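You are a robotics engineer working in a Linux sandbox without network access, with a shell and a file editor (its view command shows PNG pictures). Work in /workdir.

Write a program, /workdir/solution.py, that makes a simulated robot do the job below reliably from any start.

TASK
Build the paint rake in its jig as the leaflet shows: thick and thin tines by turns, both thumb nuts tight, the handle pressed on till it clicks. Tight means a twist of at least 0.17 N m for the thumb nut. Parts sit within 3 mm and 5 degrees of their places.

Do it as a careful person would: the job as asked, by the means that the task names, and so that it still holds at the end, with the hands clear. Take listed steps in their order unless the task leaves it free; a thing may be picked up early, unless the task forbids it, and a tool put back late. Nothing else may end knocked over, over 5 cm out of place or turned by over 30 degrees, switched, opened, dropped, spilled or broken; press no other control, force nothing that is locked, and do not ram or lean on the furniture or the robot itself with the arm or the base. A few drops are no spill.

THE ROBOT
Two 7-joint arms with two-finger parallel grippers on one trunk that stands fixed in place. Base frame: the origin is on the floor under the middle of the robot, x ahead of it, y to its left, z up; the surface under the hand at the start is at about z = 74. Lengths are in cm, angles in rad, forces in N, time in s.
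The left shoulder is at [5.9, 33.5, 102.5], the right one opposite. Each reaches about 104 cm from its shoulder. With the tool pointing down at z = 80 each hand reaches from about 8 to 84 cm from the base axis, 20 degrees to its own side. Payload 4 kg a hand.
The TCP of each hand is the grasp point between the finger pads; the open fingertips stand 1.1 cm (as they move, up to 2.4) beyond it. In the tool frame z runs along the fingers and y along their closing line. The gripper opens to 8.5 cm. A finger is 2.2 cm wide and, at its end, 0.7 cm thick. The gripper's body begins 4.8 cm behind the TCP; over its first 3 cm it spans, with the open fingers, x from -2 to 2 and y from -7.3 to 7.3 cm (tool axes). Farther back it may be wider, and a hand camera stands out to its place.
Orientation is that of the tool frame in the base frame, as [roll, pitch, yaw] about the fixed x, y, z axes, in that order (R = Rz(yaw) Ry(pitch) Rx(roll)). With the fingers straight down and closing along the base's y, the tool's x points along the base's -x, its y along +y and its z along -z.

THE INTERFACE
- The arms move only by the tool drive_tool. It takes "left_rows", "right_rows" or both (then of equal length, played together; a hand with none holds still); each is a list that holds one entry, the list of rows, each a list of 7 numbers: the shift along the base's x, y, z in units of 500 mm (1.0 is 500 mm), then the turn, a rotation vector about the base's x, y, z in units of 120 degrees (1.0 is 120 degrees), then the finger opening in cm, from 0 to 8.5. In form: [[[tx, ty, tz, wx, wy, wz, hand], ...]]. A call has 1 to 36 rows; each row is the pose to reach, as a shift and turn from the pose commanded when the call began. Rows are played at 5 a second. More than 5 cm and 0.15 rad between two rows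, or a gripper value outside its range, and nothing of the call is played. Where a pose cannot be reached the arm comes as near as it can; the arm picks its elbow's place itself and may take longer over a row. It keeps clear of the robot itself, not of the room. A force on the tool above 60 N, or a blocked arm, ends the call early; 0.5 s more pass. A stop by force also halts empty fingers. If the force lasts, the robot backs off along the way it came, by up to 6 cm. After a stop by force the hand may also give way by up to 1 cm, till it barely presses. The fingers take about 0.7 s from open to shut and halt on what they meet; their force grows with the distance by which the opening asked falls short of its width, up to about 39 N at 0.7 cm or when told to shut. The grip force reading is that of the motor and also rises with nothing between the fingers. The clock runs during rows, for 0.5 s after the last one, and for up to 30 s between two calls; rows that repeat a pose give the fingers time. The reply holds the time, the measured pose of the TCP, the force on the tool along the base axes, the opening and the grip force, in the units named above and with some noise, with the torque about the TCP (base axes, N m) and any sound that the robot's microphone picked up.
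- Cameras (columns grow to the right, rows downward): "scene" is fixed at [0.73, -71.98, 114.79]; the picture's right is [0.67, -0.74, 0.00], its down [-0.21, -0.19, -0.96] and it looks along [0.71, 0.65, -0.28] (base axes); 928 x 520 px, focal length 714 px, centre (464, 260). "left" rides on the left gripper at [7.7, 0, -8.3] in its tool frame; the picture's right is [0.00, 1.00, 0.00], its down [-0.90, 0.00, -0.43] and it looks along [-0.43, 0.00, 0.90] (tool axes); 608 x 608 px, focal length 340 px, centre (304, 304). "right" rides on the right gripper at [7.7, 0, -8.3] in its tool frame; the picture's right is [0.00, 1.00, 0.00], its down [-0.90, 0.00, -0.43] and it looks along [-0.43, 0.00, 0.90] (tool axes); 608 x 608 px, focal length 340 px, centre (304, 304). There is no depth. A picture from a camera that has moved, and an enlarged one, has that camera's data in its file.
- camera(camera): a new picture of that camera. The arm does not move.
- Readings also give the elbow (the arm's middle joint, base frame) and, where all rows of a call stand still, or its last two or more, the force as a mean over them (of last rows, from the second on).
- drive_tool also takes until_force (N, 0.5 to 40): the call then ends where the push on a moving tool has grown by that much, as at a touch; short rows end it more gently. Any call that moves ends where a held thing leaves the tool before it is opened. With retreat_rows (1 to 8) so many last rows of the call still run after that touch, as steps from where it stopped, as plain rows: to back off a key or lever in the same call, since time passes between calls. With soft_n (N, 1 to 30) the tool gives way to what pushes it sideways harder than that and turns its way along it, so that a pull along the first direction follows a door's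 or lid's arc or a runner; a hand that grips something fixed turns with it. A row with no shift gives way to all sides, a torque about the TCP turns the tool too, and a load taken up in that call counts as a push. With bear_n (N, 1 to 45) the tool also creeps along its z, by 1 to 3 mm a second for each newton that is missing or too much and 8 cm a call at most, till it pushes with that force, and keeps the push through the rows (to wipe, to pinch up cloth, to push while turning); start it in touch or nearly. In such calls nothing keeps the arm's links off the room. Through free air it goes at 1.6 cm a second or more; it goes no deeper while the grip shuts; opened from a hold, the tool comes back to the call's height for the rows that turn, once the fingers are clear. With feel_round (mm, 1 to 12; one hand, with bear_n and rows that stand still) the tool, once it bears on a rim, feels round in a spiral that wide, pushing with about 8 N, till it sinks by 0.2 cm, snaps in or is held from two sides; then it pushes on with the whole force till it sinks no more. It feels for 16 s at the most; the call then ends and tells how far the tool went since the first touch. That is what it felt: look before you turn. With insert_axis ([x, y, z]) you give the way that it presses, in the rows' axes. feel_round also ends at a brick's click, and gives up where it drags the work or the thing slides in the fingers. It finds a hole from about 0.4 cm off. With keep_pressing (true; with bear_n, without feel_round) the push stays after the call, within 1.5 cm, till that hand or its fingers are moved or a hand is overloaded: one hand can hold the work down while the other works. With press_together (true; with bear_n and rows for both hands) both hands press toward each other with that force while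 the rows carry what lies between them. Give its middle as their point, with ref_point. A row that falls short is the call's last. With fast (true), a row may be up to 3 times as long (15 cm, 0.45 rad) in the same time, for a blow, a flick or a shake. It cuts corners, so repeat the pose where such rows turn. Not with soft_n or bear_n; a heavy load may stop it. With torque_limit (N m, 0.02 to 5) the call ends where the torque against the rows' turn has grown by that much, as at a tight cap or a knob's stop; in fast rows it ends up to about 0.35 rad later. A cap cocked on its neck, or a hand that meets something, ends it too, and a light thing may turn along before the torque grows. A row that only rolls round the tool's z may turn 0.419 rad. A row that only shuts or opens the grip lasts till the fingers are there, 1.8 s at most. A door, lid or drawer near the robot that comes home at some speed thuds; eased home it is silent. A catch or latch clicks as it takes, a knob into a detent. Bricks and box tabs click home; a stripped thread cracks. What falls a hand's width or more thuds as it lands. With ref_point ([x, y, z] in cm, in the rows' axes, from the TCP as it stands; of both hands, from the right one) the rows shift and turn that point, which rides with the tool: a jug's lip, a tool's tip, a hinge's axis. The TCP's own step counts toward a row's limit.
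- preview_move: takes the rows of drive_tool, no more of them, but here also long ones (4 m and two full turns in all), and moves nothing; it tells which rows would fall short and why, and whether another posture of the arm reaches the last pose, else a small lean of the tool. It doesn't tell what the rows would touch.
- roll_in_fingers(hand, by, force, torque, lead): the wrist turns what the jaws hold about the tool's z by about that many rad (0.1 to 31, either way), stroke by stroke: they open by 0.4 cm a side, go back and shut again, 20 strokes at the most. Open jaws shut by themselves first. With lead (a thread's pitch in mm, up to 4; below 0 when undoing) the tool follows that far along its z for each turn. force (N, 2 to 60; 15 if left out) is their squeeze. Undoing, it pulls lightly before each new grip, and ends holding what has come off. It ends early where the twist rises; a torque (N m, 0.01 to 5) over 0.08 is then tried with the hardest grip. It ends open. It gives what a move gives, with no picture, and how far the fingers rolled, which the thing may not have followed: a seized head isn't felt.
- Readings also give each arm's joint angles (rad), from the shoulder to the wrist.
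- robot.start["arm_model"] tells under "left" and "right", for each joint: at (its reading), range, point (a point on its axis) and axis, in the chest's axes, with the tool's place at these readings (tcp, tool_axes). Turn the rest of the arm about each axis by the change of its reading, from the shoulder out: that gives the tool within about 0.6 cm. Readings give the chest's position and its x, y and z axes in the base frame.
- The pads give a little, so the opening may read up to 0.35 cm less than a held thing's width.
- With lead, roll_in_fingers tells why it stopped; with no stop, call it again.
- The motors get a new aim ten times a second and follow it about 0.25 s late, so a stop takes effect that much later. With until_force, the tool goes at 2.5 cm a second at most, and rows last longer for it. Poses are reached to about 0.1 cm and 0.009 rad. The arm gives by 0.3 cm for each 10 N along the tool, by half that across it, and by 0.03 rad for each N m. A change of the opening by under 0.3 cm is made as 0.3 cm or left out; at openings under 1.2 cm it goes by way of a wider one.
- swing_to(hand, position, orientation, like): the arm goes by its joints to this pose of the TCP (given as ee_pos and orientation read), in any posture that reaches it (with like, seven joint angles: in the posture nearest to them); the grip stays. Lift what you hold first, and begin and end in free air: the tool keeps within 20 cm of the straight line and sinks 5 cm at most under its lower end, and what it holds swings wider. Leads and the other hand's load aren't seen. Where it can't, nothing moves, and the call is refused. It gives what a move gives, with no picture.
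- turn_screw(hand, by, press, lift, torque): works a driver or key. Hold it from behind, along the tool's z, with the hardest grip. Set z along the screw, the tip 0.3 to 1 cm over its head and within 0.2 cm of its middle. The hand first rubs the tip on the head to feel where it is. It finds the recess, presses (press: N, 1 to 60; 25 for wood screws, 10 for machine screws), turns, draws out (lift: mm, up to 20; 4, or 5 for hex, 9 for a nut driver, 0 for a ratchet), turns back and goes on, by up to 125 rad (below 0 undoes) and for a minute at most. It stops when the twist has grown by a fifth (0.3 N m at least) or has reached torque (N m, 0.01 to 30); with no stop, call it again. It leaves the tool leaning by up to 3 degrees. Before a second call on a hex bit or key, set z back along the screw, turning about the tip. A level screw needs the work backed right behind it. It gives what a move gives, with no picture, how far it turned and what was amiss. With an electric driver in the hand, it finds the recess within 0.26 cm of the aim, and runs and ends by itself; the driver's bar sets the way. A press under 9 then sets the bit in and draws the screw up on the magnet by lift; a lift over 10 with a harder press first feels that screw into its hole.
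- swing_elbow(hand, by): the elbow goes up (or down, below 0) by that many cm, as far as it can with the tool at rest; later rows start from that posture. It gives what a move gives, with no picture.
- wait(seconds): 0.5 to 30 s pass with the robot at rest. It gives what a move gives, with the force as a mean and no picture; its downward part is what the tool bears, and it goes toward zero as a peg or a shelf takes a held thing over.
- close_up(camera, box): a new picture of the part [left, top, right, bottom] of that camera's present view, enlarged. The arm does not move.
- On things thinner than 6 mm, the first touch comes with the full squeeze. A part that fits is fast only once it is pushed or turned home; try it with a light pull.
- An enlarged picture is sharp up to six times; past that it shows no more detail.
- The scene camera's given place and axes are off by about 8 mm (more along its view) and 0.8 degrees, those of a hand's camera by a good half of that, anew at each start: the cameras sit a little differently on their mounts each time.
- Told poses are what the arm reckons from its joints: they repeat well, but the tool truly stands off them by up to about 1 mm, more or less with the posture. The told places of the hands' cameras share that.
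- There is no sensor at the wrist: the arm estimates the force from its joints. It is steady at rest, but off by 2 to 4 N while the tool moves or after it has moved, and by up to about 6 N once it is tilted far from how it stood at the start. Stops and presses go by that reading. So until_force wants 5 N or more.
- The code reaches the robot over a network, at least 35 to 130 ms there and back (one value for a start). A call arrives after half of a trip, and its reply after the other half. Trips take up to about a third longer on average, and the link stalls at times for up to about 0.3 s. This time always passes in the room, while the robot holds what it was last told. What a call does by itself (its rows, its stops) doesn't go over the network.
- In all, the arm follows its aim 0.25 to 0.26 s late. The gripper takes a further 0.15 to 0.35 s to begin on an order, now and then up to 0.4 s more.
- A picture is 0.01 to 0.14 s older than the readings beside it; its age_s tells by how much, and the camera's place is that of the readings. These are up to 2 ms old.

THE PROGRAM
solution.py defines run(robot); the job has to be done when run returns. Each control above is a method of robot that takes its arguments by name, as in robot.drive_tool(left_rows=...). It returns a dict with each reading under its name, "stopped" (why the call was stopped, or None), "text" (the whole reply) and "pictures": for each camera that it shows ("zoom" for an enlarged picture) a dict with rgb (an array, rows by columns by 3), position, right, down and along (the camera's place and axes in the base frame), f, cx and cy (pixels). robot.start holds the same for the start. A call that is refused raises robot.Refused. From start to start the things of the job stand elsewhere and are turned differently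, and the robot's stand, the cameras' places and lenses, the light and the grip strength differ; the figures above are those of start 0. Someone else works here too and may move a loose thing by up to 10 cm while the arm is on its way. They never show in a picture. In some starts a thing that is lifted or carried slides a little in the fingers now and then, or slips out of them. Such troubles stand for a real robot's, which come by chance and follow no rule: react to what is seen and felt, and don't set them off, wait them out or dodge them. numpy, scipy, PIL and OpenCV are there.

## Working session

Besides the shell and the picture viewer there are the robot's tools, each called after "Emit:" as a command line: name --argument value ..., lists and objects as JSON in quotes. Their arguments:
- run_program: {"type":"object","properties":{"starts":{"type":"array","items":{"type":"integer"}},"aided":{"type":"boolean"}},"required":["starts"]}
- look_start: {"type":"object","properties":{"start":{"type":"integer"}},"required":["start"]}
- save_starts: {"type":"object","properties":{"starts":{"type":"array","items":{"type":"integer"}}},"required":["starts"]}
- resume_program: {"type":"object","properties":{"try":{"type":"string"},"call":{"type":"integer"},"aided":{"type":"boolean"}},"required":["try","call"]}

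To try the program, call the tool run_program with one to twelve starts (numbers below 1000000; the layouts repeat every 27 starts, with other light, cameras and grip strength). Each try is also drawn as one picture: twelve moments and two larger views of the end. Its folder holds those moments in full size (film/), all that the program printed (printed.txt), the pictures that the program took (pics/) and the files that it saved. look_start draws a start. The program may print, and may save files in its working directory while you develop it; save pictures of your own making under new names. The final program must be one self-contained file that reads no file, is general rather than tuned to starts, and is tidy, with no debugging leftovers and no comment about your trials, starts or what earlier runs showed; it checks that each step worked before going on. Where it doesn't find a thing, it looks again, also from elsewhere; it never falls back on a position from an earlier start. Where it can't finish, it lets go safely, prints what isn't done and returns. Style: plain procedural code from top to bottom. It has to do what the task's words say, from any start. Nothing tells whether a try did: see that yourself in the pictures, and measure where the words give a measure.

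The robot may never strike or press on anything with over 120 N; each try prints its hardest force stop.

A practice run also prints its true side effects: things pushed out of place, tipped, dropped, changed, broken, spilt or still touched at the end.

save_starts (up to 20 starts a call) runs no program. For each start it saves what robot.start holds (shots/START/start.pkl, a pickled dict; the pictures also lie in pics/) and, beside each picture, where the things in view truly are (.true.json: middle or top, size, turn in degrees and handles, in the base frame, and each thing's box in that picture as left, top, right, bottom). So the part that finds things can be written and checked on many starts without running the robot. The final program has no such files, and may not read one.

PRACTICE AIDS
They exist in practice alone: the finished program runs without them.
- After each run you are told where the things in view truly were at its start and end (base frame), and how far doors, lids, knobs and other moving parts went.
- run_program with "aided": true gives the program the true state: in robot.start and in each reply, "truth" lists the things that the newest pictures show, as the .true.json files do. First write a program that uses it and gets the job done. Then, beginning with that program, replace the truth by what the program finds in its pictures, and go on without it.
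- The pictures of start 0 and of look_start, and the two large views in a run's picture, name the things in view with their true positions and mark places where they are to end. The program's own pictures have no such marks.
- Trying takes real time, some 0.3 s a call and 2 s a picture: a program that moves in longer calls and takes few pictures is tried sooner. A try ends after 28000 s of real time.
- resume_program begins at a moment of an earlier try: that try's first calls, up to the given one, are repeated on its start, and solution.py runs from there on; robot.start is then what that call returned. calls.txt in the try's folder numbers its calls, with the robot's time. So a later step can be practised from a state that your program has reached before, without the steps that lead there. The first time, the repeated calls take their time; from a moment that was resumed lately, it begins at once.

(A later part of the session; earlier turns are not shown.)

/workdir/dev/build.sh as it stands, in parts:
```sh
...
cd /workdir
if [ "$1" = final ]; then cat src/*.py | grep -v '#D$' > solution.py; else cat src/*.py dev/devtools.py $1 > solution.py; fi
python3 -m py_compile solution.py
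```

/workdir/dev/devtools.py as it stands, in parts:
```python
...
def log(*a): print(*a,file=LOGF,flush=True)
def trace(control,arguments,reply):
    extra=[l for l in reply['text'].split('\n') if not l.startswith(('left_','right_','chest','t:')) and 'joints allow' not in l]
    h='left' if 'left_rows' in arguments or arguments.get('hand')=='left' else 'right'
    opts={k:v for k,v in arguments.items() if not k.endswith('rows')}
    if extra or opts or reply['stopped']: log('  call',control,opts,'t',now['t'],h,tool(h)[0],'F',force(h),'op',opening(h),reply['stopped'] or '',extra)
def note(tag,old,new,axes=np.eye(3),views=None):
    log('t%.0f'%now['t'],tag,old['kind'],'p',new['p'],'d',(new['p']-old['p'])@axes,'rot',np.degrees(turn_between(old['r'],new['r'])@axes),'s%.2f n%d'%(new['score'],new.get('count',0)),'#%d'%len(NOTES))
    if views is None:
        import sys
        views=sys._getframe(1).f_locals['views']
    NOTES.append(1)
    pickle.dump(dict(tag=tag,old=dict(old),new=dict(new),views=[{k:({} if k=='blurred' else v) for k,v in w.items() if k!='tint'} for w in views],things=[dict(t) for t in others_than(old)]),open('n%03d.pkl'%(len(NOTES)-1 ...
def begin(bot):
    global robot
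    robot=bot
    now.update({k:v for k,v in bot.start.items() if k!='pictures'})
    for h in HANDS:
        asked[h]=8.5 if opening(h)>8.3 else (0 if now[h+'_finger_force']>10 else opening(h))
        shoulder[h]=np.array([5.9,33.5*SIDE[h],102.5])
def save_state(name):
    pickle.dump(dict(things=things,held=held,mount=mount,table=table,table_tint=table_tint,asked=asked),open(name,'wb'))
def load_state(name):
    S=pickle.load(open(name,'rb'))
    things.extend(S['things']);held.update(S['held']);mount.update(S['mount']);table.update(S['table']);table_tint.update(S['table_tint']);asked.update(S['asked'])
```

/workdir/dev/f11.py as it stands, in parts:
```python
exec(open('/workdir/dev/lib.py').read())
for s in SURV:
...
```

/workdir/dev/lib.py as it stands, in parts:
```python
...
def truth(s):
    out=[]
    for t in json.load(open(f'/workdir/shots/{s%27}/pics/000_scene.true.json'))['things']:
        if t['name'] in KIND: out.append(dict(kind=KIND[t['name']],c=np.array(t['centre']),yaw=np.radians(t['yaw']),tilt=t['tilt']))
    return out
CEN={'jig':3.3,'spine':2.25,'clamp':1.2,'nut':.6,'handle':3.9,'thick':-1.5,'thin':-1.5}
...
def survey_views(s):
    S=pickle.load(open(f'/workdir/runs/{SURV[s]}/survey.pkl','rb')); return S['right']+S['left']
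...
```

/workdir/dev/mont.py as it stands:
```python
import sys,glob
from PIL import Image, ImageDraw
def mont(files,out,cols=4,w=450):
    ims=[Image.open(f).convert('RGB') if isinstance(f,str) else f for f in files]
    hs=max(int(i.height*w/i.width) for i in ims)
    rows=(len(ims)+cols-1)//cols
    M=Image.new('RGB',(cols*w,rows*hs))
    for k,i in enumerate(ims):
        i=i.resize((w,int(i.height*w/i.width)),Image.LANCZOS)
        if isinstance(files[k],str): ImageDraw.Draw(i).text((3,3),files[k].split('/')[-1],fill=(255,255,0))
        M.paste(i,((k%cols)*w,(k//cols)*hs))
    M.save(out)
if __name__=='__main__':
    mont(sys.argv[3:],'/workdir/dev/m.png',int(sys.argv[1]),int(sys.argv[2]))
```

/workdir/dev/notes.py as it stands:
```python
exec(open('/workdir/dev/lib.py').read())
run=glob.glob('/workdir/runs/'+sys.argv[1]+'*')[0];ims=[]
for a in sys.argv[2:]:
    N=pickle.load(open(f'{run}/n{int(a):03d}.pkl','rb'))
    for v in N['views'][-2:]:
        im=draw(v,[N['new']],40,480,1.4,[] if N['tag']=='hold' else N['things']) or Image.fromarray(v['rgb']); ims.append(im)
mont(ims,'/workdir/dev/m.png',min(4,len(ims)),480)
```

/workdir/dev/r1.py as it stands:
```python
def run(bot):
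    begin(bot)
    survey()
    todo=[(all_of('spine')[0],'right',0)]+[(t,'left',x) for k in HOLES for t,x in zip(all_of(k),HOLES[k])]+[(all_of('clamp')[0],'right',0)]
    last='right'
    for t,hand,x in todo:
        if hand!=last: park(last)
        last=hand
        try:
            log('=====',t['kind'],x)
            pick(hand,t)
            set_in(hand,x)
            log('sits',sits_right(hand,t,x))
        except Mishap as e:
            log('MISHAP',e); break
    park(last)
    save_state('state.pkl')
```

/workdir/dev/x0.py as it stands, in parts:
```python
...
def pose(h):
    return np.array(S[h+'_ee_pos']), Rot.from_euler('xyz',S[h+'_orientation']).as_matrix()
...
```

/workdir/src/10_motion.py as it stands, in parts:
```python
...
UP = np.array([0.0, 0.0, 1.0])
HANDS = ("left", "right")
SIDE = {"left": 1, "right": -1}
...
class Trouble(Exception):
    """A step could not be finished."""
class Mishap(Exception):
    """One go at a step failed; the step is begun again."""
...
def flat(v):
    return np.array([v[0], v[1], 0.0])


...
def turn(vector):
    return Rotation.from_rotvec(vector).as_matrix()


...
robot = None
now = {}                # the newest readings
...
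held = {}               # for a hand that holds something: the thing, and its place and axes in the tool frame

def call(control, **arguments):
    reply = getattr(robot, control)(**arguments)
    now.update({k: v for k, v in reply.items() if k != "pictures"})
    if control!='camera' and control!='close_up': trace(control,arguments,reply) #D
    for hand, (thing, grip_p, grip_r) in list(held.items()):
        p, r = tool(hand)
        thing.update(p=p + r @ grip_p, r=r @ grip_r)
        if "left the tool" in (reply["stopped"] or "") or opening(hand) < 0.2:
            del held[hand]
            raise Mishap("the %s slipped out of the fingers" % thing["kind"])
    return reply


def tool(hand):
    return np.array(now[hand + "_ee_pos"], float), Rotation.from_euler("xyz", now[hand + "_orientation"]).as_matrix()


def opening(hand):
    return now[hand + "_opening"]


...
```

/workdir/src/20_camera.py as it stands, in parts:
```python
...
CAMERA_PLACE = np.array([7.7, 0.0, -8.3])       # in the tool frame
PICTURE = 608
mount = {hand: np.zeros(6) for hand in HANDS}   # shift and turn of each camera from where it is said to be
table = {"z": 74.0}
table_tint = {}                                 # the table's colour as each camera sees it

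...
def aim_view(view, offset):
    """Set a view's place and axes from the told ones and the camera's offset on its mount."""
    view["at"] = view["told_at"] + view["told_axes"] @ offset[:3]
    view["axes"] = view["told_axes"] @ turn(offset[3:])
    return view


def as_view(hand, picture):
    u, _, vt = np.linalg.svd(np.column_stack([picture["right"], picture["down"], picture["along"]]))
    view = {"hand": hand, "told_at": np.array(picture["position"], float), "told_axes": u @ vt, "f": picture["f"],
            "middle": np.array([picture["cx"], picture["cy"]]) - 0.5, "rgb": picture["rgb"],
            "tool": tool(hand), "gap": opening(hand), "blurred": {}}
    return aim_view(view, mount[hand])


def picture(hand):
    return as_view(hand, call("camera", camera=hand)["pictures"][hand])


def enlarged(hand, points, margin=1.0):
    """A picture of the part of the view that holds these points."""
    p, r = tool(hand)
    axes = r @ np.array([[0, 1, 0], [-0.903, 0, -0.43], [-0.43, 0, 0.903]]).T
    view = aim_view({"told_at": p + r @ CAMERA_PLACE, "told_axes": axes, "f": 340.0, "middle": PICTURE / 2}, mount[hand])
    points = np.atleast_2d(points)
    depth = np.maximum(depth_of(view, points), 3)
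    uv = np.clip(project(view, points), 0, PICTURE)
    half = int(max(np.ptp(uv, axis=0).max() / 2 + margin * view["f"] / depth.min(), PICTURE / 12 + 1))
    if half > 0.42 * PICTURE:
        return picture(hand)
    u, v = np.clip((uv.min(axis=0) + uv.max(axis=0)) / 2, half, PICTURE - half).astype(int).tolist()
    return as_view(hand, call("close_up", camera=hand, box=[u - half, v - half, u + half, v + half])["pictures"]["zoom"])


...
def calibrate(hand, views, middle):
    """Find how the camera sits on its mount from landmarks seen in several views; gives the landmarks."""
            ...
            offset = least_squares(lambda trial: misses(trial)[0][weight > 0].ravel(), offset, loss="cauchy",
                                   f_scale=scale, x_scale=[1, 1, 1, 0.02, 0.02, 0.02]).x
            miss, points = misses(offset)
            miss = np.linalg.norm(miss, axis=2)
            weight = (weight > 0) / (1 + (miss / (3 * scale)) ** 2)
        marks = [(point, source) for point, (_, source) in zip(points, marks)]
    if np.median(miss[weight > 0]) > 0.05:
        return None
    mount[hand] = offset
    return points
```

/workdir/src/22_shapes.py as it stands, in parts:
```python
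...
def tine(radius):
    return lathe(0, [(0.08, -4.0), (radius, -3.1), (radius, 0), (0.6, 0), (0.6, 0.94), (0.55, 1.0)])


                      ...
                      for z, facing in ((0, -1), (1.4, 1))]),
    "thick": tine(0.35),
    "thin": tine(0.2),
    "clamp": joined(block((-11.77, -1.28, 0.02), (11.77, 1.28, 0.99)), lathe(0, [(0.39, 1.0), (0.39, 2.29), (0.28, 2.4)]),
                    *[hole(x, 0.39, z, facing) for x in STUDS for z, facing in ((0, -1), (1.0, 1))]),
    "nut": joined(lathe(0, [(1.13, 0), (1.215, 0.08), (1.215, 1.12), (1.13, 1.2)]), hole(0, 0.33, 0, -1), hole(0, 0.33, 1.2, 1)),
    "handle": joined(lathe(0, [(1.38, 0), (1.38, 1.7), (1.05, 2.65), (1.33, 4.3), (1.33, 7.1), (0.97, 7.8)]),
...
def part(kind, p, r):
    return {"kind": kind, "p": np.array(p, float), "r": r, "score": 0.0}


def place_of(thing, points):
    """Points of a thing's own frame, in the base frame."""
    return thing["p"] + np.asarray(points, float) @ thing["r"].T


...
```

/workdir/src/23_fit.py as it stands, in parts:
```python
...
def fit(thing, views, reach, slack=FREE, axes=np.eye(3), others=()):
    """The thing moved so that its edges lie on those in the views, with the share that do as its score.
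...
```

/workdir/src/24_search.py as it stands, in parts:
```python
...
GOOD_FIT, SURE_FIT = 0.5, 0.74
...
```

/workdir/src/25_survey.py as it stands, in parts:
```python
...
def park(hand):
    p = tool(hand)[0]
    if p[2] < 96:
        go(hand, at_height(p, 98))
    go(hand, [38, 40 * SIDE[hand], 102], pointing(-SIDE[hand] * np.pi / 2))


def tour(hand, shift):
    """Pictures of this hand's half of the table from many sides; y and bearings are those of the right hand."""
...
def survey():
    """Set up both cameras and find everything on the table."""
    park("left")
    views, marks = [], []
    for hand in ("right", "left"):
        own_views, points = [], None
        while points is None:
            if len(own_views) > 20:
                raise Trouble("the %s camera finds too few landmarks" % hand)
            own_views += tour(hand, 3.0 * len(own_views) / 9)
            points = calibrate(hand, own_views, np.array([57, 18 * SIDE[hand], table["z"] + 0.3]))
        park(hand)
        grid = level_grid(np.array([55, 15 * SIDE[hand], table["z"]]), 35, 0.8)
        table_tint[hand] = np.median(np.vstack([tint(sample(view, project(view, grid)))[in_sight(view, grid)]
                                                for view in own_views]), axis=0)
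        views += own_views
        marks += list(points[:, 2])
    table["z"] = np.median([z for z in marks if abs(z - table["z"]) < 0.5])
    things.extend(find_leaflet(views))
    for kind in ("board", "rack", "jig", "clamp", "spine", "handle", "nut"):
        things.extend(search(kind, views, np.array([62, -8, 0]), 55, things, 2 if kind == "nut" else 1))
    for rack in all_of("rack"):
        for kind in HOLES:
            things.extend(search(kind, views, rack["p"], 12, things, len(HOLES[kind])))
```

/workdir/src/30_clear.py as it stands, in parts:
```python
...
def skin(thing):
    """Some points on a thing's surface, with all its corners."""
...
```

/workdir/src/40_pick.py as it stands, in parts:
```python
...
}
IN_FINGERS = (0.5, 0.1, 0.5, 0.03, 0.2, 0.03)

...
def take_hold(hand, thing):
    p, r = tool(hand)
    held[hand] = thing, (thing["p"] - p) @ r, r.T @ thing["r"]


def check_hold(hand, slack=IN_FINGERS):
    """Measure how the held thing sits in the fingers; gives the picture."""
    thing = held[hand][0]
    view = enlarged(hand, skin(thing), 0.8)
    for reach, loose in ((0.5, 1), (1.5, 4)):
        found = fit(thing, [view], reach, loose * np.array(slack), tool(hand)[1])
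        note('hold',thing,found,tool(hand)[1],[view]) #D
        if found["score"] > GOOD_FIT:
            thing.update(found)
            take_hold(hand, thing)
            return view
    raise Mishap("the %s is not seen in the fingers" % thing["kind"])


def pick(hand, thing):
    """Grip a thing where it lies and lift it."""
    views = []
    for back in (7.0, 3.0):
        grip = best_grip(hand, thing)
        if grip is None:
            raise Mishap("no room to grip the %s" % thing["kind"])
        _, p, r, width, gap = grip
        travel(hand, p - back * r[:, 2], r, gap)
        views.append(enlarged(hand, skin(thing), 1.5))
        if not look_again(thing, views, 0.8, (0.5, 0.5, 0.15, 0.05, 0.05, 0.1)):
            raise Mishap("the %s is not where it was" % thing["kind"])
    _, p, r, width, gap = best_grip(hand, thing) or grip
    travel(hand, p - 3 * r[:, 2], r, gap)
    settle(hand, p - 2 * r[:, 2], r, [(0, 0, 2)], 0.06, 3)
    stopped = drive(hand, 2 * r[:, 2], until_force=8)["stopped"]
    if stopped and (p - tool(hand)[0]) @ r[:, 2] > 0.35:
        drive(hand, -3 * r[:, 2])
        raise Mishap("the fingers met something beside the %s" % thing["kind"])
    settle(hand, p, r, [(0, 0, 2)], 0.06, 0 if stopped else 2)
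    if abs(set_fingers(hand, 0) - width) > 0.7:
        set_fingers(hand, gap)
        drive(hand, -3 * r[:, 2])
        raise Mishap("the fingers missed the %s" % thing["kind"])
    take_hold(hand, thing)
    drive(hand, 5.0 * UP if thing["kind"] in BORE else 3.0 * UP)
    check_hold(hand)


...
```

```bash
cd /workdir; cat > dev/f12.py <<'E'
exec(open('/workdir/dev/lib.py').read())
src=open('src/20_camera.py').read().replace("    mount[hand] = offset\n","    mount[hand] = offset; print('  miss %.4f'%np.median(miss[weight>0]),end=' ')\n")
exec(src)
AX=np.array([[0, 1, 0], [-0.903, 0, -0.43], [-0.43, 0, 0.903]]).T
u,_,vt=np.linalg.svd(AX);AX=u@vt
for s in (0,2,5,6,16,22):
  for h,kinds in (('right',('nut','clamp','spine')),('left',('thick','thin'))):
    for mode in (0,1):
        V=survey_views(s);T=truth(s)
        Vh=[v for v in V if v['hand']==h];mount[h]=np.zeros(6)
        A=np.vstack([np.hstack([v['tool'][1],np.eye(3)[:,:2]]) for v in Vh]);b=np.concatenate([v['told_at']-v['tool'][0] for v in Vh])
        x=np.linalg.lstsq(A,b,rcond=None)[0]
        for v in Vh:
            p,r=v['tool']
            if mode==0: v['told_at']=v['told_at']-[x[3],x[4],0]
            else: v['told_at']=p+r@CAMERA_PLACE;v['told_axes']=r@AX
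            aim_view(v,mount[h])
        P=calibrate(h,Vh,np.array([57,18*SIDE[h],74.3]))
        E=[];rack=[]
        for t in T:
            if t['kind'] in kinds and t['tilt']==0:
                k=t['kind'];r=turn(UP*t['yaw'])
                if h=='left': rack=[part('rack',[t['c'][0],t['c'][1],74],np.eye(3))]
                f=fit(part(k,t['c']-UP*CEN[k],r),Vh,0.5,(1,1,1,.01,.01,.1),others=rack)
                if f['score']>.6:E.append(place_of(f,[0,0,CEN[k]])-t['c'])
        print(s,h,mode,x,'res',(A@x-b).std().round(3),'err',np.mean(E,0),mount[h][:3],mount[h][3:]*100)
E
python3 dev/f12.py
```

```text
  miss 0.0144 0 right 0 [ 7.69  0.01 -8.26  0.11  0.12] res 0.023 err [-0.   -0.02 -0.  ] [-0.14  0.32  0.32] [-0.16 -0.89 -0.62]
  miss 0.0278 0 right 1 [ 7.69  0.01 -8.26  0.11  0.12] res 0.023 err [ 0.01 -0.    0.05] [-0.11  0.35  0.34] [-0.18 -0.91 -0.73]
  miss 0.0166 0 left 0 [ 7.69 -0.   -8.29 -0.09 -0.06] res 0.015 err [ 0.01 -0.02 -0.02] [-0.06  0.09  0.37] [-0.05 -0.52 -0.16]
  miss 0.0278 0 left 1 [ 7.69 -0.   -8.29 -0.09 -0.06] res 0.015 err [-0.02 -0.02  0.07] [-0.07  0.12  0.32] [-0.1  -0.55 -0.2 ]
  miss 0.0208 2 right 0 [ 7.86 -0.   -8.2  -0.17  0.02] res 0.02 err [ 0.09 -0.    0.05] [-0.02  0.76 -0.52] [ 0.17  0.59 -0.05]
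  miss 0.0324 2 right 1 [ 7.86 -0.   -8.2  -0.17  0.02] res 0.02 err [ 0.04 -0.04  0.01] [ 0.04  0.54 -0.45] [ 0.08  0.45 -0.11]
  miss 0.0245 2 left 0 [ 7.7   0.   -8.3   0.09 -0.03] res 0.022 err [0.04 0.08 0.04] [0.05 0.45 0.16] [ 0.48 -0.5  -1.09]
  miss 0.0273 2 left 1 [ 7.7   0.   -8.3   0.09 -0.03] res 0.022 err [0.03 0.01 0.05] [0.17 0.45 0.22] [ 0.44 -0.88 -0.96]
  miss 0.0210 5 right 0 [ 7.68 -0.02 -8.27 -0.14  0.15] res 0.021 err [-0.1  -0.06  0.02] [-0.05 -0.05 -0.89] [ 0.15 -0.02 -0.14]
  miss 0.0289 5 right 1 [ 7.68 -0.02 -8.27 -0.14  0.15] res 0.021 err [-0.1  -0.09  0.02] [-0.03 -0.   -0.89] [ 0.22 -0.08 -0.08]
  miss 0.0126 5 left 0 [ 7.69  0.   -8.31  0.07 -0.09] res 0.031 err [-0.    0.   -0.04] [-0.1   0.26 -0.53] [-0.14  0.75  0.11]
  miss 0.0243 5 left 1 [ 7.69  0.   -8.31  0.07 -0.09] res 0.031 err [ 0.01 -0.02 -0.  ] [-0.07  0.2  -0.54] [-0.43  0.76 -0.02]
  miss 0.0130 6 right 0 [ 7.69  0.02 -8.27 -0.07  0.19] res 0.016 err [-0.02  0.02  0.01] [0.05 0.29 0.14] [ 0.19  0.22 -0.7 ]
  miss 0.0248 6 right 1 [ 7.69  0.02 -8.27 -0.07  0.19] res 0.016 err [-0.06  0.05 -0.01] [0.1  0.29 0.17] [ 0.11  0.1  -0.76]
  miss 0.0174 6 left 0 [ 7.7   0.   -8.31  0.02 -0.12] res 0.02 err [ 0.05 -0.06 -0.05] [-0.08  0.19 -0.84] [-0.88 -1.28  0.05]
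  miss 0.0254 6 left 1 [ 7.7   0.   -8.31  0.02 -0.12] res 0.02 err [ 0.01 -0.01 -0.05] [-0.1   0.16 -0.81] [-0.98 -1.19 -0.07]
  miss 0.0197 16 right 0 [ 7.69  0.   -8.27  0.   -0.15] res 0.015 err [ 0.    0.05 -0.06] [ 0.27 -0.39  1.27] [-0.08 -0.36 -0.03]
  miss 0.0208 16 right 1 [ 7.69  0.   -8.27  0.   -0.15] res 0.015 err [-0.01  0.02  0.05] [ 0.28 -0.37  1.27] [-0.14 -0.37 -0.03]
  miss 0.0201 16 left 0 [ 7.63  0.01 -8.17  0.    0.08] res 0.02 err [-0.04 -0.    0.09] [ 0.83 -0.24 -1.24] [-0.02  0.05  0.19]
  miss 0.0217 16 left 1 [ 7.63  0.01 -8.17  0.    0.08] res 0.02 err [0.04 0.02 0.04] [ 0.81 -0.31 -1.14] [-0.26  0.14  0.12]
  miss 0.0258 22 right 0 [ 7.69  0.   -8.27 -0.21 -0.04] res 0.022 err [ 0.    0.07 -0.05] [-0.15 -0.12 -0.7 ] [-0.15 -0.43  0.58]
  miss 0.0254 22 right 1 [ 7.69  0.   -8.27 -0.21 -0.04] res 0.022 err [-0.03  0.06  0.04] [-0.19 -0.09 -0.68] [-0.14 -0.36  0.62]
  miss 0.0383 22 left 0 [ 7.69 -0.01 -8.29  0.11 -0.  ] res 0.019 err [-0.1   0.12  0.03] [-0.05  0.12  0.29] [ 0.33 -0.26 -0.01]
  miss 0.0337 22 left 1 [ 7.69 -0.01 -8.29  0.11 -0.  ] res 0.019 err [-0.07  0.07  0.07] [-0.03  0.09  0.25] [ 0.15 -0.42  0.21]
```

```bash
cd /workdir; python3 - <<'E'
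s=open('src/20_camera.py').read()
s=s.replace('''table = {"z": 74.0}
''','''told_mount = {}                                 # each camera's told place and axes on the tool, and the told places' bias
table = {"z": 74.0}
''')
a=s.index('def as_view');b=s.index('def picture(')
s=s[:a]+'''def as_view(hand, shot):
    """A picture with its camera's pose. That pose is newer than the arm's last readings, so it replaces them."""
    view = {"hand": hand, "rgb": shot["rgb"], "f": shot["f"], "middle": np.array([shot["cx"], shot["cy"]]) - 0.5,
            "told_at": np.array(shot["position"], float), "blurred": {},
            "told_axes": Rotation.from_matrix(np.column_stack([shot["right"], shot["down"], shot["along"]])).as_matrix()}
    if hand in told_mount:
        place, axes, bias = told_mount[hand]
        view["told_at"] -= bias
        r = view["told_axes"] @ axes.T
        take_readings({hand + "_ee_pos": view["told_at"] - r @ place,
                       hand + "_orientation": Rotation.from_matrix(r).as_euler("xyz")})
    view.update(tool=tool(hand), gap=opening(hand))
    return aim_view(view, mount[hand])


def tie_to_tool(hand, views):
    """Split the told camera places into a place on the tool and a level bias, and take the bias off."""
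    terms = np.vstack([np.hstack([view["tool"][1], np.eye(3)[:, :2]]) for view in views])
    solved = np.linalg.lstsq(terms, np.concatenate([view["told_at"] - view["tool"][0] for view in views]), rcond=None)[0]
    axes = Rotation.from_matrix([view["tool"][1].T @ view["told_axes"] for view in views]).mean().as_matrix()
    told_mount[hand] = solved[:3], axes, flat(solved[3:])
    for view in views:
        view["told_at"] -= flat(solved[3:])
        aim_view(view, mount[hand])


'''+s[b:]
s=s.replace('''    axes = r @ np.array([[0, 1, 0], [-0.903, 0, -0.43], [-0.43, 0, 0.903]]).T
    view = aim_view({"told_at": p + r @ CAMERA_PLACE, "told_axes": axes, "f": 340.0, "middle": PICTURE / 2}, mount[hand])
''','''    place, axes, _ = told_mount[hand]
    view = aim_view({"told_at": p + r @ place, "told_axes": r @ axes, "middle": PICTURE / 2,
                     "f": robot.start["pictures"][hand]["f"]}, mount[hand])
''')
open('src/20_camera.py','w').write(s)

s=open('src/10_motion.py').read()
a=s.index('def call(');b=s.index('def tool(')
s=s[:a]+'''def take_readings(readings):
    now.update({name: value for name, value in readings.items() if name != "pictures"})
    for hand, (thing, grip_p, grip_r) in held.items():
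        p, r = tool(hand)
        thing.update(p=p + r @ grip_p, r=r @ grip_r)


def call(control, **arguments):
    reply = getattr(robot, control)(**arguments)
    take_readings(reply)
    if control!='camera' and control!='close_up': trace(control,arguments,reply) #D
    for hand in list(held):
        if "left the tool" in (reply["stopped"] or "") or opening(hand) < 0.2:
            raise Mishap("the %s slipped out of the fingers" % held.pop(hand)[0]["kind"])
    return reply


'''+s[b:]
open('src/10_motion.py','w').write(s)

s=open('src/25_survey.py').read()
s=s.replace('''        own_views, points = [], None
        while points is None:
            if len(own_views) > 20:
                raise Trouble("the %s camera finds too few landmarks" % hand)
            own_views += tour(hand, 3.0 * len(own_views) / 9)
            points = calibrate(hand, own_views, np.array([57, 18 * SIDE[hand], table["z"] + 0.3]))
        park(hand)
''','''        own_views = tour(hand, 0)
        tie_to_tool(hand, own_views)
        for shift in (4, 8, None):
            points = calibrate(hand, own_views, np.array([57, 18 * SIDE[hand], table["z"] + 0.3]))
            if points is not None:
                break
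            if shift is None:
                raise Trouble("the %s camera finds too few landmarks" % hand)
            own_views += tour(hand, shift)
        park(hand)
''')
open('src/25_survey.py','w').write(s)

s=open('src/22_shapes.py').read()
s=s.replace("[(0.08, -4.0), (radius, -3.1), (radius, 0), (0.6, 0), (0.6, 0.94), (0.55, 1.0)]","[(0.09, -4.0), (radius, -3.1), (radius, 0), (0.62, 0), (0.62, 0.93), (0.565, 1.0)]")
s=s.replace("tine(0.35)","tine(0.358)").replace("tine(0.2)","tine(0.204)")
s=s.replace("[(1.13, 0), (1.215, 0.08), (1.215, 1.12), (1.13, 1.2)]","[(1.158, 0), (1.235, 0.085), (1.235, 1.115), (1.158, 1.2)]").replace("0.33, ","0.333, ")
open('src/22_shapes.py','w').write(s)

s=open('src/40_pick.py').read()
a=s.index('def check_hold');b=s.index('def pick(')
s=s[:a]+'''def check_hold(hand):
    """Measure how the held thing sits in the fingers; gives the picture.

    One picture tells distance poorly, so the last measure counts strongly unless the thing has slid."""
    thing = held[hand][0]
    view = enlarged(hand, skin(thing), 0.8)
    firm = fit(thing, [view], 0.3, HELD_FIRM, tool(hand)[1])
    slid = fit(thing, [view], 1.2, HELD_LOOSE, tool(hand)[1])
    note('hold',thing,firm,tool(hand)[1],[view]) #D
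    moved = np.linalg.norm(firm["p"] - thing["p"]) > 0.15 or slid["score"] > firm["score"] + 0.04
    if moved: note('hold',thing,slid,tool(hand)[1],[view]) #D
    found = slid if moved and slid["score"] > firm["score"] - 0.04 else firm
    if found["score"] < GOOD_FIT:
        raise Mishap("the %s is not seen in the fingers" % thing["kind"])
    thing.update(found)
    take_hold(hand, thing)
    return view


'''+s[b:]
s=s.replace("IN_FINGERS = (0.5, 0.1, 0.5, 0.03, 0.2, 0.03)","HELD_FIRM = (0.08, 0.1, 0.05, 0.02, 0.03, 0.02)\nHELD_LOOSE = (0.7, 0.2, 0.7, 0.1, 0.3, 0.1)")
open('src/40_pick.py','w').write(s)
s=open('dev/devtools.py').read()
s=s.replace("mount=mount,","mount=mount,told_mount=told_mount,").replace("mount.update(S['mount']);","mount.update(S['mount']);told_mount.update(S['told_mount']);")
s=s.replace("    robot=bot\n","    robot=bot\n    if 'right' not in bot.start.get('pictures',{}): bot.start['pictures']={h:{'f':340.} for h in HANDS}\n")
s=s.replace("reply['stopped'] or ''","(reply['stopped'] or '')[:60]")
open('dev/devtools.py','w').write(s)
E
dev/build.sh dev/r1.py
```

```text
(no output)
```

Emit:
run_program --starts '[1]'

```text
start 1: the program ran to its end; ended at 354 s after 315 calls; force stops 0; side effects: none; picture: runs/012_start1/film.png
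truly, at the start (base frame, cm): rake jig middle [55.8, -0.8, 77.3], turned 17.0 degrees; rake spine middle [55.3, -23.1, 77.1], turned 102.0 degrees; thick tine middle [57.5, 26.4, 77.6], turned -90.0 degrees; thin tine middle [62.5, 39.6, 77.6], turned -90.0 degrees; thick tine middle [57.5, 39.6, 77.6], turned -90.0 degrees; thin tine middle [62.5, 30.8, 77.6], turned -90.0 degrees; thick tine middle [62.5, 35.2, 77.6], turned -90.0 degrees; thin tine middle [57.5, 30.8, 77.6], turned -90.0 degrees; thick tine middle [57.5, 35.2, 77.6], turned -90.0 degrees; clamp bar middle [61.1, -26.8, 76.1], turned -86.0 degrees; thumb nut middle [66.4, -14.0, 75.5], turned 169.0 degrees; thumb nut middle [71.7, -24.6, 75.5], turned 132.0 degrees; rake handle middle [72.0, -35.8, 76.3], turned -33.0 degrees; parts board middle [60.5, 33.0, 76.5], turned -90.0 degrees; parts board middle [62.8, -26.6, 74.4], turned -86.0 degrees
truly, at the end (base frame, cm): rake jig middle [55.8, -0.8, 77.3], turned 17.0 degrees; rake spine middle [55.8, -0.8, 82.0], turned 17.0 degrees; thick tine middle [49.0, -2.9, 79.7], turned -28.0 degrees; thin tine middle [55.9, -0.8, 79.7], turned -28.0 degrees; thick tine middle [53.6, -1.5, 79.7], turned -33.0 degrees; thin tine middle [51.3, -2.2, 79.7], turned -28.0 degrees; thick tine middle [62.7, 1.4, 79.7], turned -28.0 degrees; thin tine middle [60.5, 0.7, 79.7], turned -28.0 degrees; thick tine middle [58.2, 0.0, 79.7], turned -28.0 degrees; clamp bar middle [55.8, -0.7, 83.4], turned -163.0 degrees; thumb nut middle [66.4, -14.0, 75.5], turned 169.0 degrees; thumb nut middle [71.7, -24.6, 75.5], turned 132.0 degrees; rake handle middle [72.2, -35.5, 76.2], turned 51.0 degrees; parts board middle [60.5, 33.0, 76.5], turned -90.0 degrees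; parts board middle [62.8, -26.6, 74.4], turned -86.0 degrees; paint-stained t-shirt middle [66.0, 58.5, 79.4], its own corners (two of the hem, then the upper outer ends) [[68.1, 67.9, 74.2], [67.7, 64.2, 74.1], [58.2, 68.4, 76.1], [64.4, 68.0, 74.2]], the middle of its top edge [66.1, 53.6, 83.9], 12% lying open
```

```bash
cd /workdir; grep -v "look thi\|look spine" runs/012_start1/log.txt | cut -c1-150; tail -3 runs/012_start1/calls.txt
```

```text
===== spine 0
  call drive_tool {'until_force': 8} t 83.1 right [ 55.24 -22.99  77.37] F [ 0.5 -1.7  0.9] op 4.19  []
t87 hold spine p [ 55.25 -23.08  77.87] d [-0.02 -0.   -0.02] rot [ 0.16 -0.1   0.02] s0.87 n181 #2
t90 look jig p [55.68 -0.8  74.  ] d [-0.08  0.08 -0.04] rot [ 0.12 -0.11  0.03] s0.79 n55 #3
t91 look jig p [55.69 -0.8  73.98] d [ 0.01 -0.   -0.02] rot [ 0.03 -0.11 -0.07] s0.52 n180 #4
t93 hold spine p [55.65 -0.78 81.11] d [ 0.   -0.   -0.01] rot [ 0.06  0.09 -0.03] s0.89 n181 #5
settled 0.052
  call drive_tool {'until_force': 8} t 101.5 right [55.68 -0.74 82.29] F [-0.9 -1.4  3.9] op 2.59  []
short -0.020496440874111954 [-0.01 -0.03  0.02] [-0.9 -1.4  3.9]
sits True
===== thick -7.2
  call drive_tool {'until_force': 8} t 117.7 left [57.48 26.28 81.59] F [ 1.7 -0.6 -0.6] op 2.85  []
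t122 hold thick p [57.39 26.35 84.06] d [ 0.01  0.04 -0.01] rot [-0.84 -0.08  0.  ] s0.82 n73 #9
t127 hold thick p [48.71 -2.93 85.7 ] d [ 0.   -0.   -0.01] rot [ 0.01  0.01 -0.  ] s0.82 n73 #11
settled 0.062
  call drive_tool {'until_force': 8} t 139.0 left [48.76 -3.03 83.74] F [ 1.2 -0.7  0. ] op 1.22  []
short -0.01763376438836417 [-0.03  0.03  0.02] [ 1.2 -0.7  0. ]
sits True
===== thick -2.4
  call drive_tool {'until_force': 8} t 149.8 left [57.5  39.52 81.6 ] F [ 0.1 -0.5  0.2] op 2.82  []
t153 hold thick p [57.48 39.53 84.06] d [ 0.01  0.03 -0.01] rot [-0.36 -0.78  0.  ] s0.82 n77 #16
t159 hold thick p [53.41 -1.53 85.77] d [ 0.   -0.   -0.01] rot [-0.04 -0.04  0.  ] s0.82 n77 #18
settled 0.053
  call drive_tool {'until_force': 8} t 170.1 left [53.51 -1.53 83.72] F [ 0.4 -1.4  1.5] op 1.22  []
short -0.04182298611813451 [ 0.03 -0.01  0.04] [ 0.4 -1.4  1.5]
sits True
===== thick 2.4
  call drive_tool {'until_force': 8} t 180.5 left [57.52 35.18 81.67] F [-0.3  0.1 -0.1] op 2.82  []
t184 hold thick p [57.47 35.14 84.07] d [-0.    0.01 -0.01] rot [-0.07 -0.32 -0.01] s0.83 n78 #23
t191 hold thick p [57.97 -0.07 85.66] d [ 0.   -0.   -0.01] rot [-0.08 -0.01 -0.01] s0.83 n78 #25
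settled 0.041
  call drive_tool {'until_force': 8} t 202.4 left [58.03 -0.08 83.76] F [ 0.4 -1.1  0.4] op 1.22  []
short -0.05176345152510464 [-0.02 -0.01  0.05] [ 0.4 -1.1  0.4]
sits True
===== thick 7.2
  call drive_tool {'until_force': 8} t 212.9 left [62.52 35.24 81.49] F [ 0.2 -1.8  0.6] op 2.82  []
t216 hold thick p [62.45 35.27 84.07] d [-0.04 -0.04 -0.02] rot [ 0.88  0.32 -0.01] s0.81 n76 #30
t222 hold thick p [62.67  1.36 85.67] d [ 0.01 -0.   -0.01] rot [-0.04  0.02 -0.  ] s0.83 n76 #32
settled 0.035
  call drive_tool {'until_force': 8} t 229.0 left [62.57  1.34 83.71] F [-0.4 -1.2  0.5] op 1.22  []
short -0.07876659529451047 [-0.07  0.    0.08] [-0.4 -1.2  0.5]
sits True
===== thin -4.8
  call drive_tool {'until_force': 8} t 239.9 left [62.47 30.78 81.68] F [ 0.8 -0.3  0.3] op 2.82  []
t243 hold thin p [62.47 30.78 84.09] d [ 0.04 -0.    0.  ] rot [-0.61  1.82  0.  ] s0.79 n77 #37
t250 hold thin p [51.11 -2.27 85.69] d [ 0. -0. -0.] rot [-0.04  0.06 -0.  ] s0.82 n77 #39
settled 0.028
  call drive_tool {'until_force': 8} t 257.0 left [51.15 -2.2  83.83] F [ 0.1 -0.1  0.1] op 1.22  []
short -0.03154605189997994 [-0.01  0.01  0.03] [ 0.1 -0.1  0.1]
sits True
===== thin 0.0
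  call drive_tool {'until_force': 8} t 267.5 left [62.38 39.55 81.54] F [ 0.6 -1.2 -0.2] op 2.82  []
t271 hold thin p [62.42 39.59 84.04] d [-0.01  0.03 -0.01] rot [ 0.31  0.72 -0.01] s0.78 n75 #44
t276 hold thin p [55.8  -0.78 85.78] d [0. 0. 0.] rot [0.04 0.02 0.  ] s0.82 n74 #46
settled 0.086
  call drive_tool {'until_force': 8} t 287.7 left [55.83 -0.83 83.79] F [ 0.3 -0.6 -0.7] op 1.22  []
short -0.05479675460038891 [0.05 0.05 0.05] [ 0.3 -0.6 -0.7]
sits True
===== thin 4.8
  call drive_tool {'until_force': 8} t 298.3 left [57.45 30.76 81.59] F [ 1.1 -0.5 -0.2] op 2.82  []
t301 hold thin p [57.42 30.84 84.02] d [ 0.01  0.01 -0.01] rot [0.91 1.14 0.  ] s0.80 n77 #51
t305 hold thin p [60.39  0.58 85.76] d [0.01 0.   0.  ] rot [0.02 0.03 0.  ] s0.82 n77 #53
settled 0.025
  call drive_tool {'until_force': 8} t 310.5 left [60.42  0.65 83.74] F [ 0.1 -1.1 -0.2] op 1.22  []
short -0.10565575027040097 [-0.01 -0.02  0.11] [ 0.1 -1.1 -0.2]
sits True
===== clamp 0
t322 look clamp p [ 61.07 -26.7   74.86] d [ 0.03  0.05 -0.01] rot [-0.02  0.03 -0.02] s0.86 n154 #56
t324 look clamp p [ 61.06 -26.72  74.86] d [-0.01 -0.01 -0.  ] rot [-0.03  0.31  0.03] s0.87 n298 #57
  call drive_tool {'until_force': 8} t 327.1 right [ 61.14 -26.69  77.35] F [ 1.1 -0.2  2.2] op 4.22  []
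t331 hold clamp p [ 61.08 -26.78  77.87] d [-0.03  0.04 -0.  ] rot [-0.09  0.    0.1 ] s0.85 n106 #58
t336 hold clamp p [55.73 -0.7  84.85] d [-0.    0.01  0.  ] rot [-0.19 -0.08 -0.02] s0.83 n106 #61
settled 0.111
  call drive_tool {'until_force': 8} t 346.6 right [55.79 -0.73 84.69] F [-0.9 -1.6  1.3] op 2.59  []
short -0.03066567006581522 [-0.01 -0.01  0.03] [-0.9 -1.6  1.3]
t350 look clamp p [55.73 -0.72 82.14] d [-0.03  0.01 -0.07] rot [ 0.04  0.19 -0.  ] s0.84 n240 #62
sits True
313 349.9 s close_up
314 351.1 s drive_tool
315 353.8 s drive_tool
```

```bash
cd /workdir; ls; ls src dev runs; wc -l src/*.py dev/*.py
```

```text
__pycache__
dev
pics
runs
shots
solution.py
src
start0
dev:
build.sh
cal1.py
cal2.py
col.py
devtools.py
f1.py
f10.py
f11.py
f12.py
f2.py
f3.py
f4.py
f5.py
f6.py
f7.py
f8.py
f9.py
g1.py
g2.py
g3.py
geo.py
lib.py
list.py
list.txt
list2.py
m.png
mont.py
notes.py
r0.png
r1.png
r1.py
r2.png
t1.py
x0.py
x1.py
x2.py

runs:
003_start0
004_start0
005_start0
006_start0
007_start0
008_start0
009_start16
009_start17
009_start19
009_start2
009_start22
009_start23
009_start5
009_start6
010_start1
011_start1
012_start1

src:
00_head.py
10_motion.py
20_camera.py
22_shapes.py
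23_fit.py
24_search.py
25_survey.py
30_clear.py
40_pick.py
50_seat.py
    9 src/00_head.py
  208 src/10_motion.py
  203 src/20_camera.py
  111 src/22_shapes.py
  110 src/23_fit.py
  131 src/24_search.py
   53 src/25_survey.py
   92 src/30_clear.py
  136 src/40_pick.py
  108 src/50_seat.py
   72 dev/cal1.py
   61 dev/cal2.py
   44 dev/col.py
   31 dev/devtools.py
   14 dev/f1.py
   11 dev/f10.py
   15 dev/f11.py
   26 dev/f12.py
   20 dev/f2.py
   11 dev/f3.py
   19 dev/f4.py
   11 dev/f5.py
    4 dev/f6.py
   40 dev/f7.py
    7 dev/f8.py
   27 dev/f9.py
   25 dev/g1.py
   17 dev/g2.py
   12 dev/g3.py
   27 dev/geo.py
   34 dev/lib.py
   11 dev/list.py
   14 dev/list2.py
   14 dev/mont.py
    7 dev/notes.py
   17 dev/r1.py
   23 dev/t1.py
   48 dev/x0.py
   53 dev/x1.py
    7 dev/x2.py
 1883 total
```

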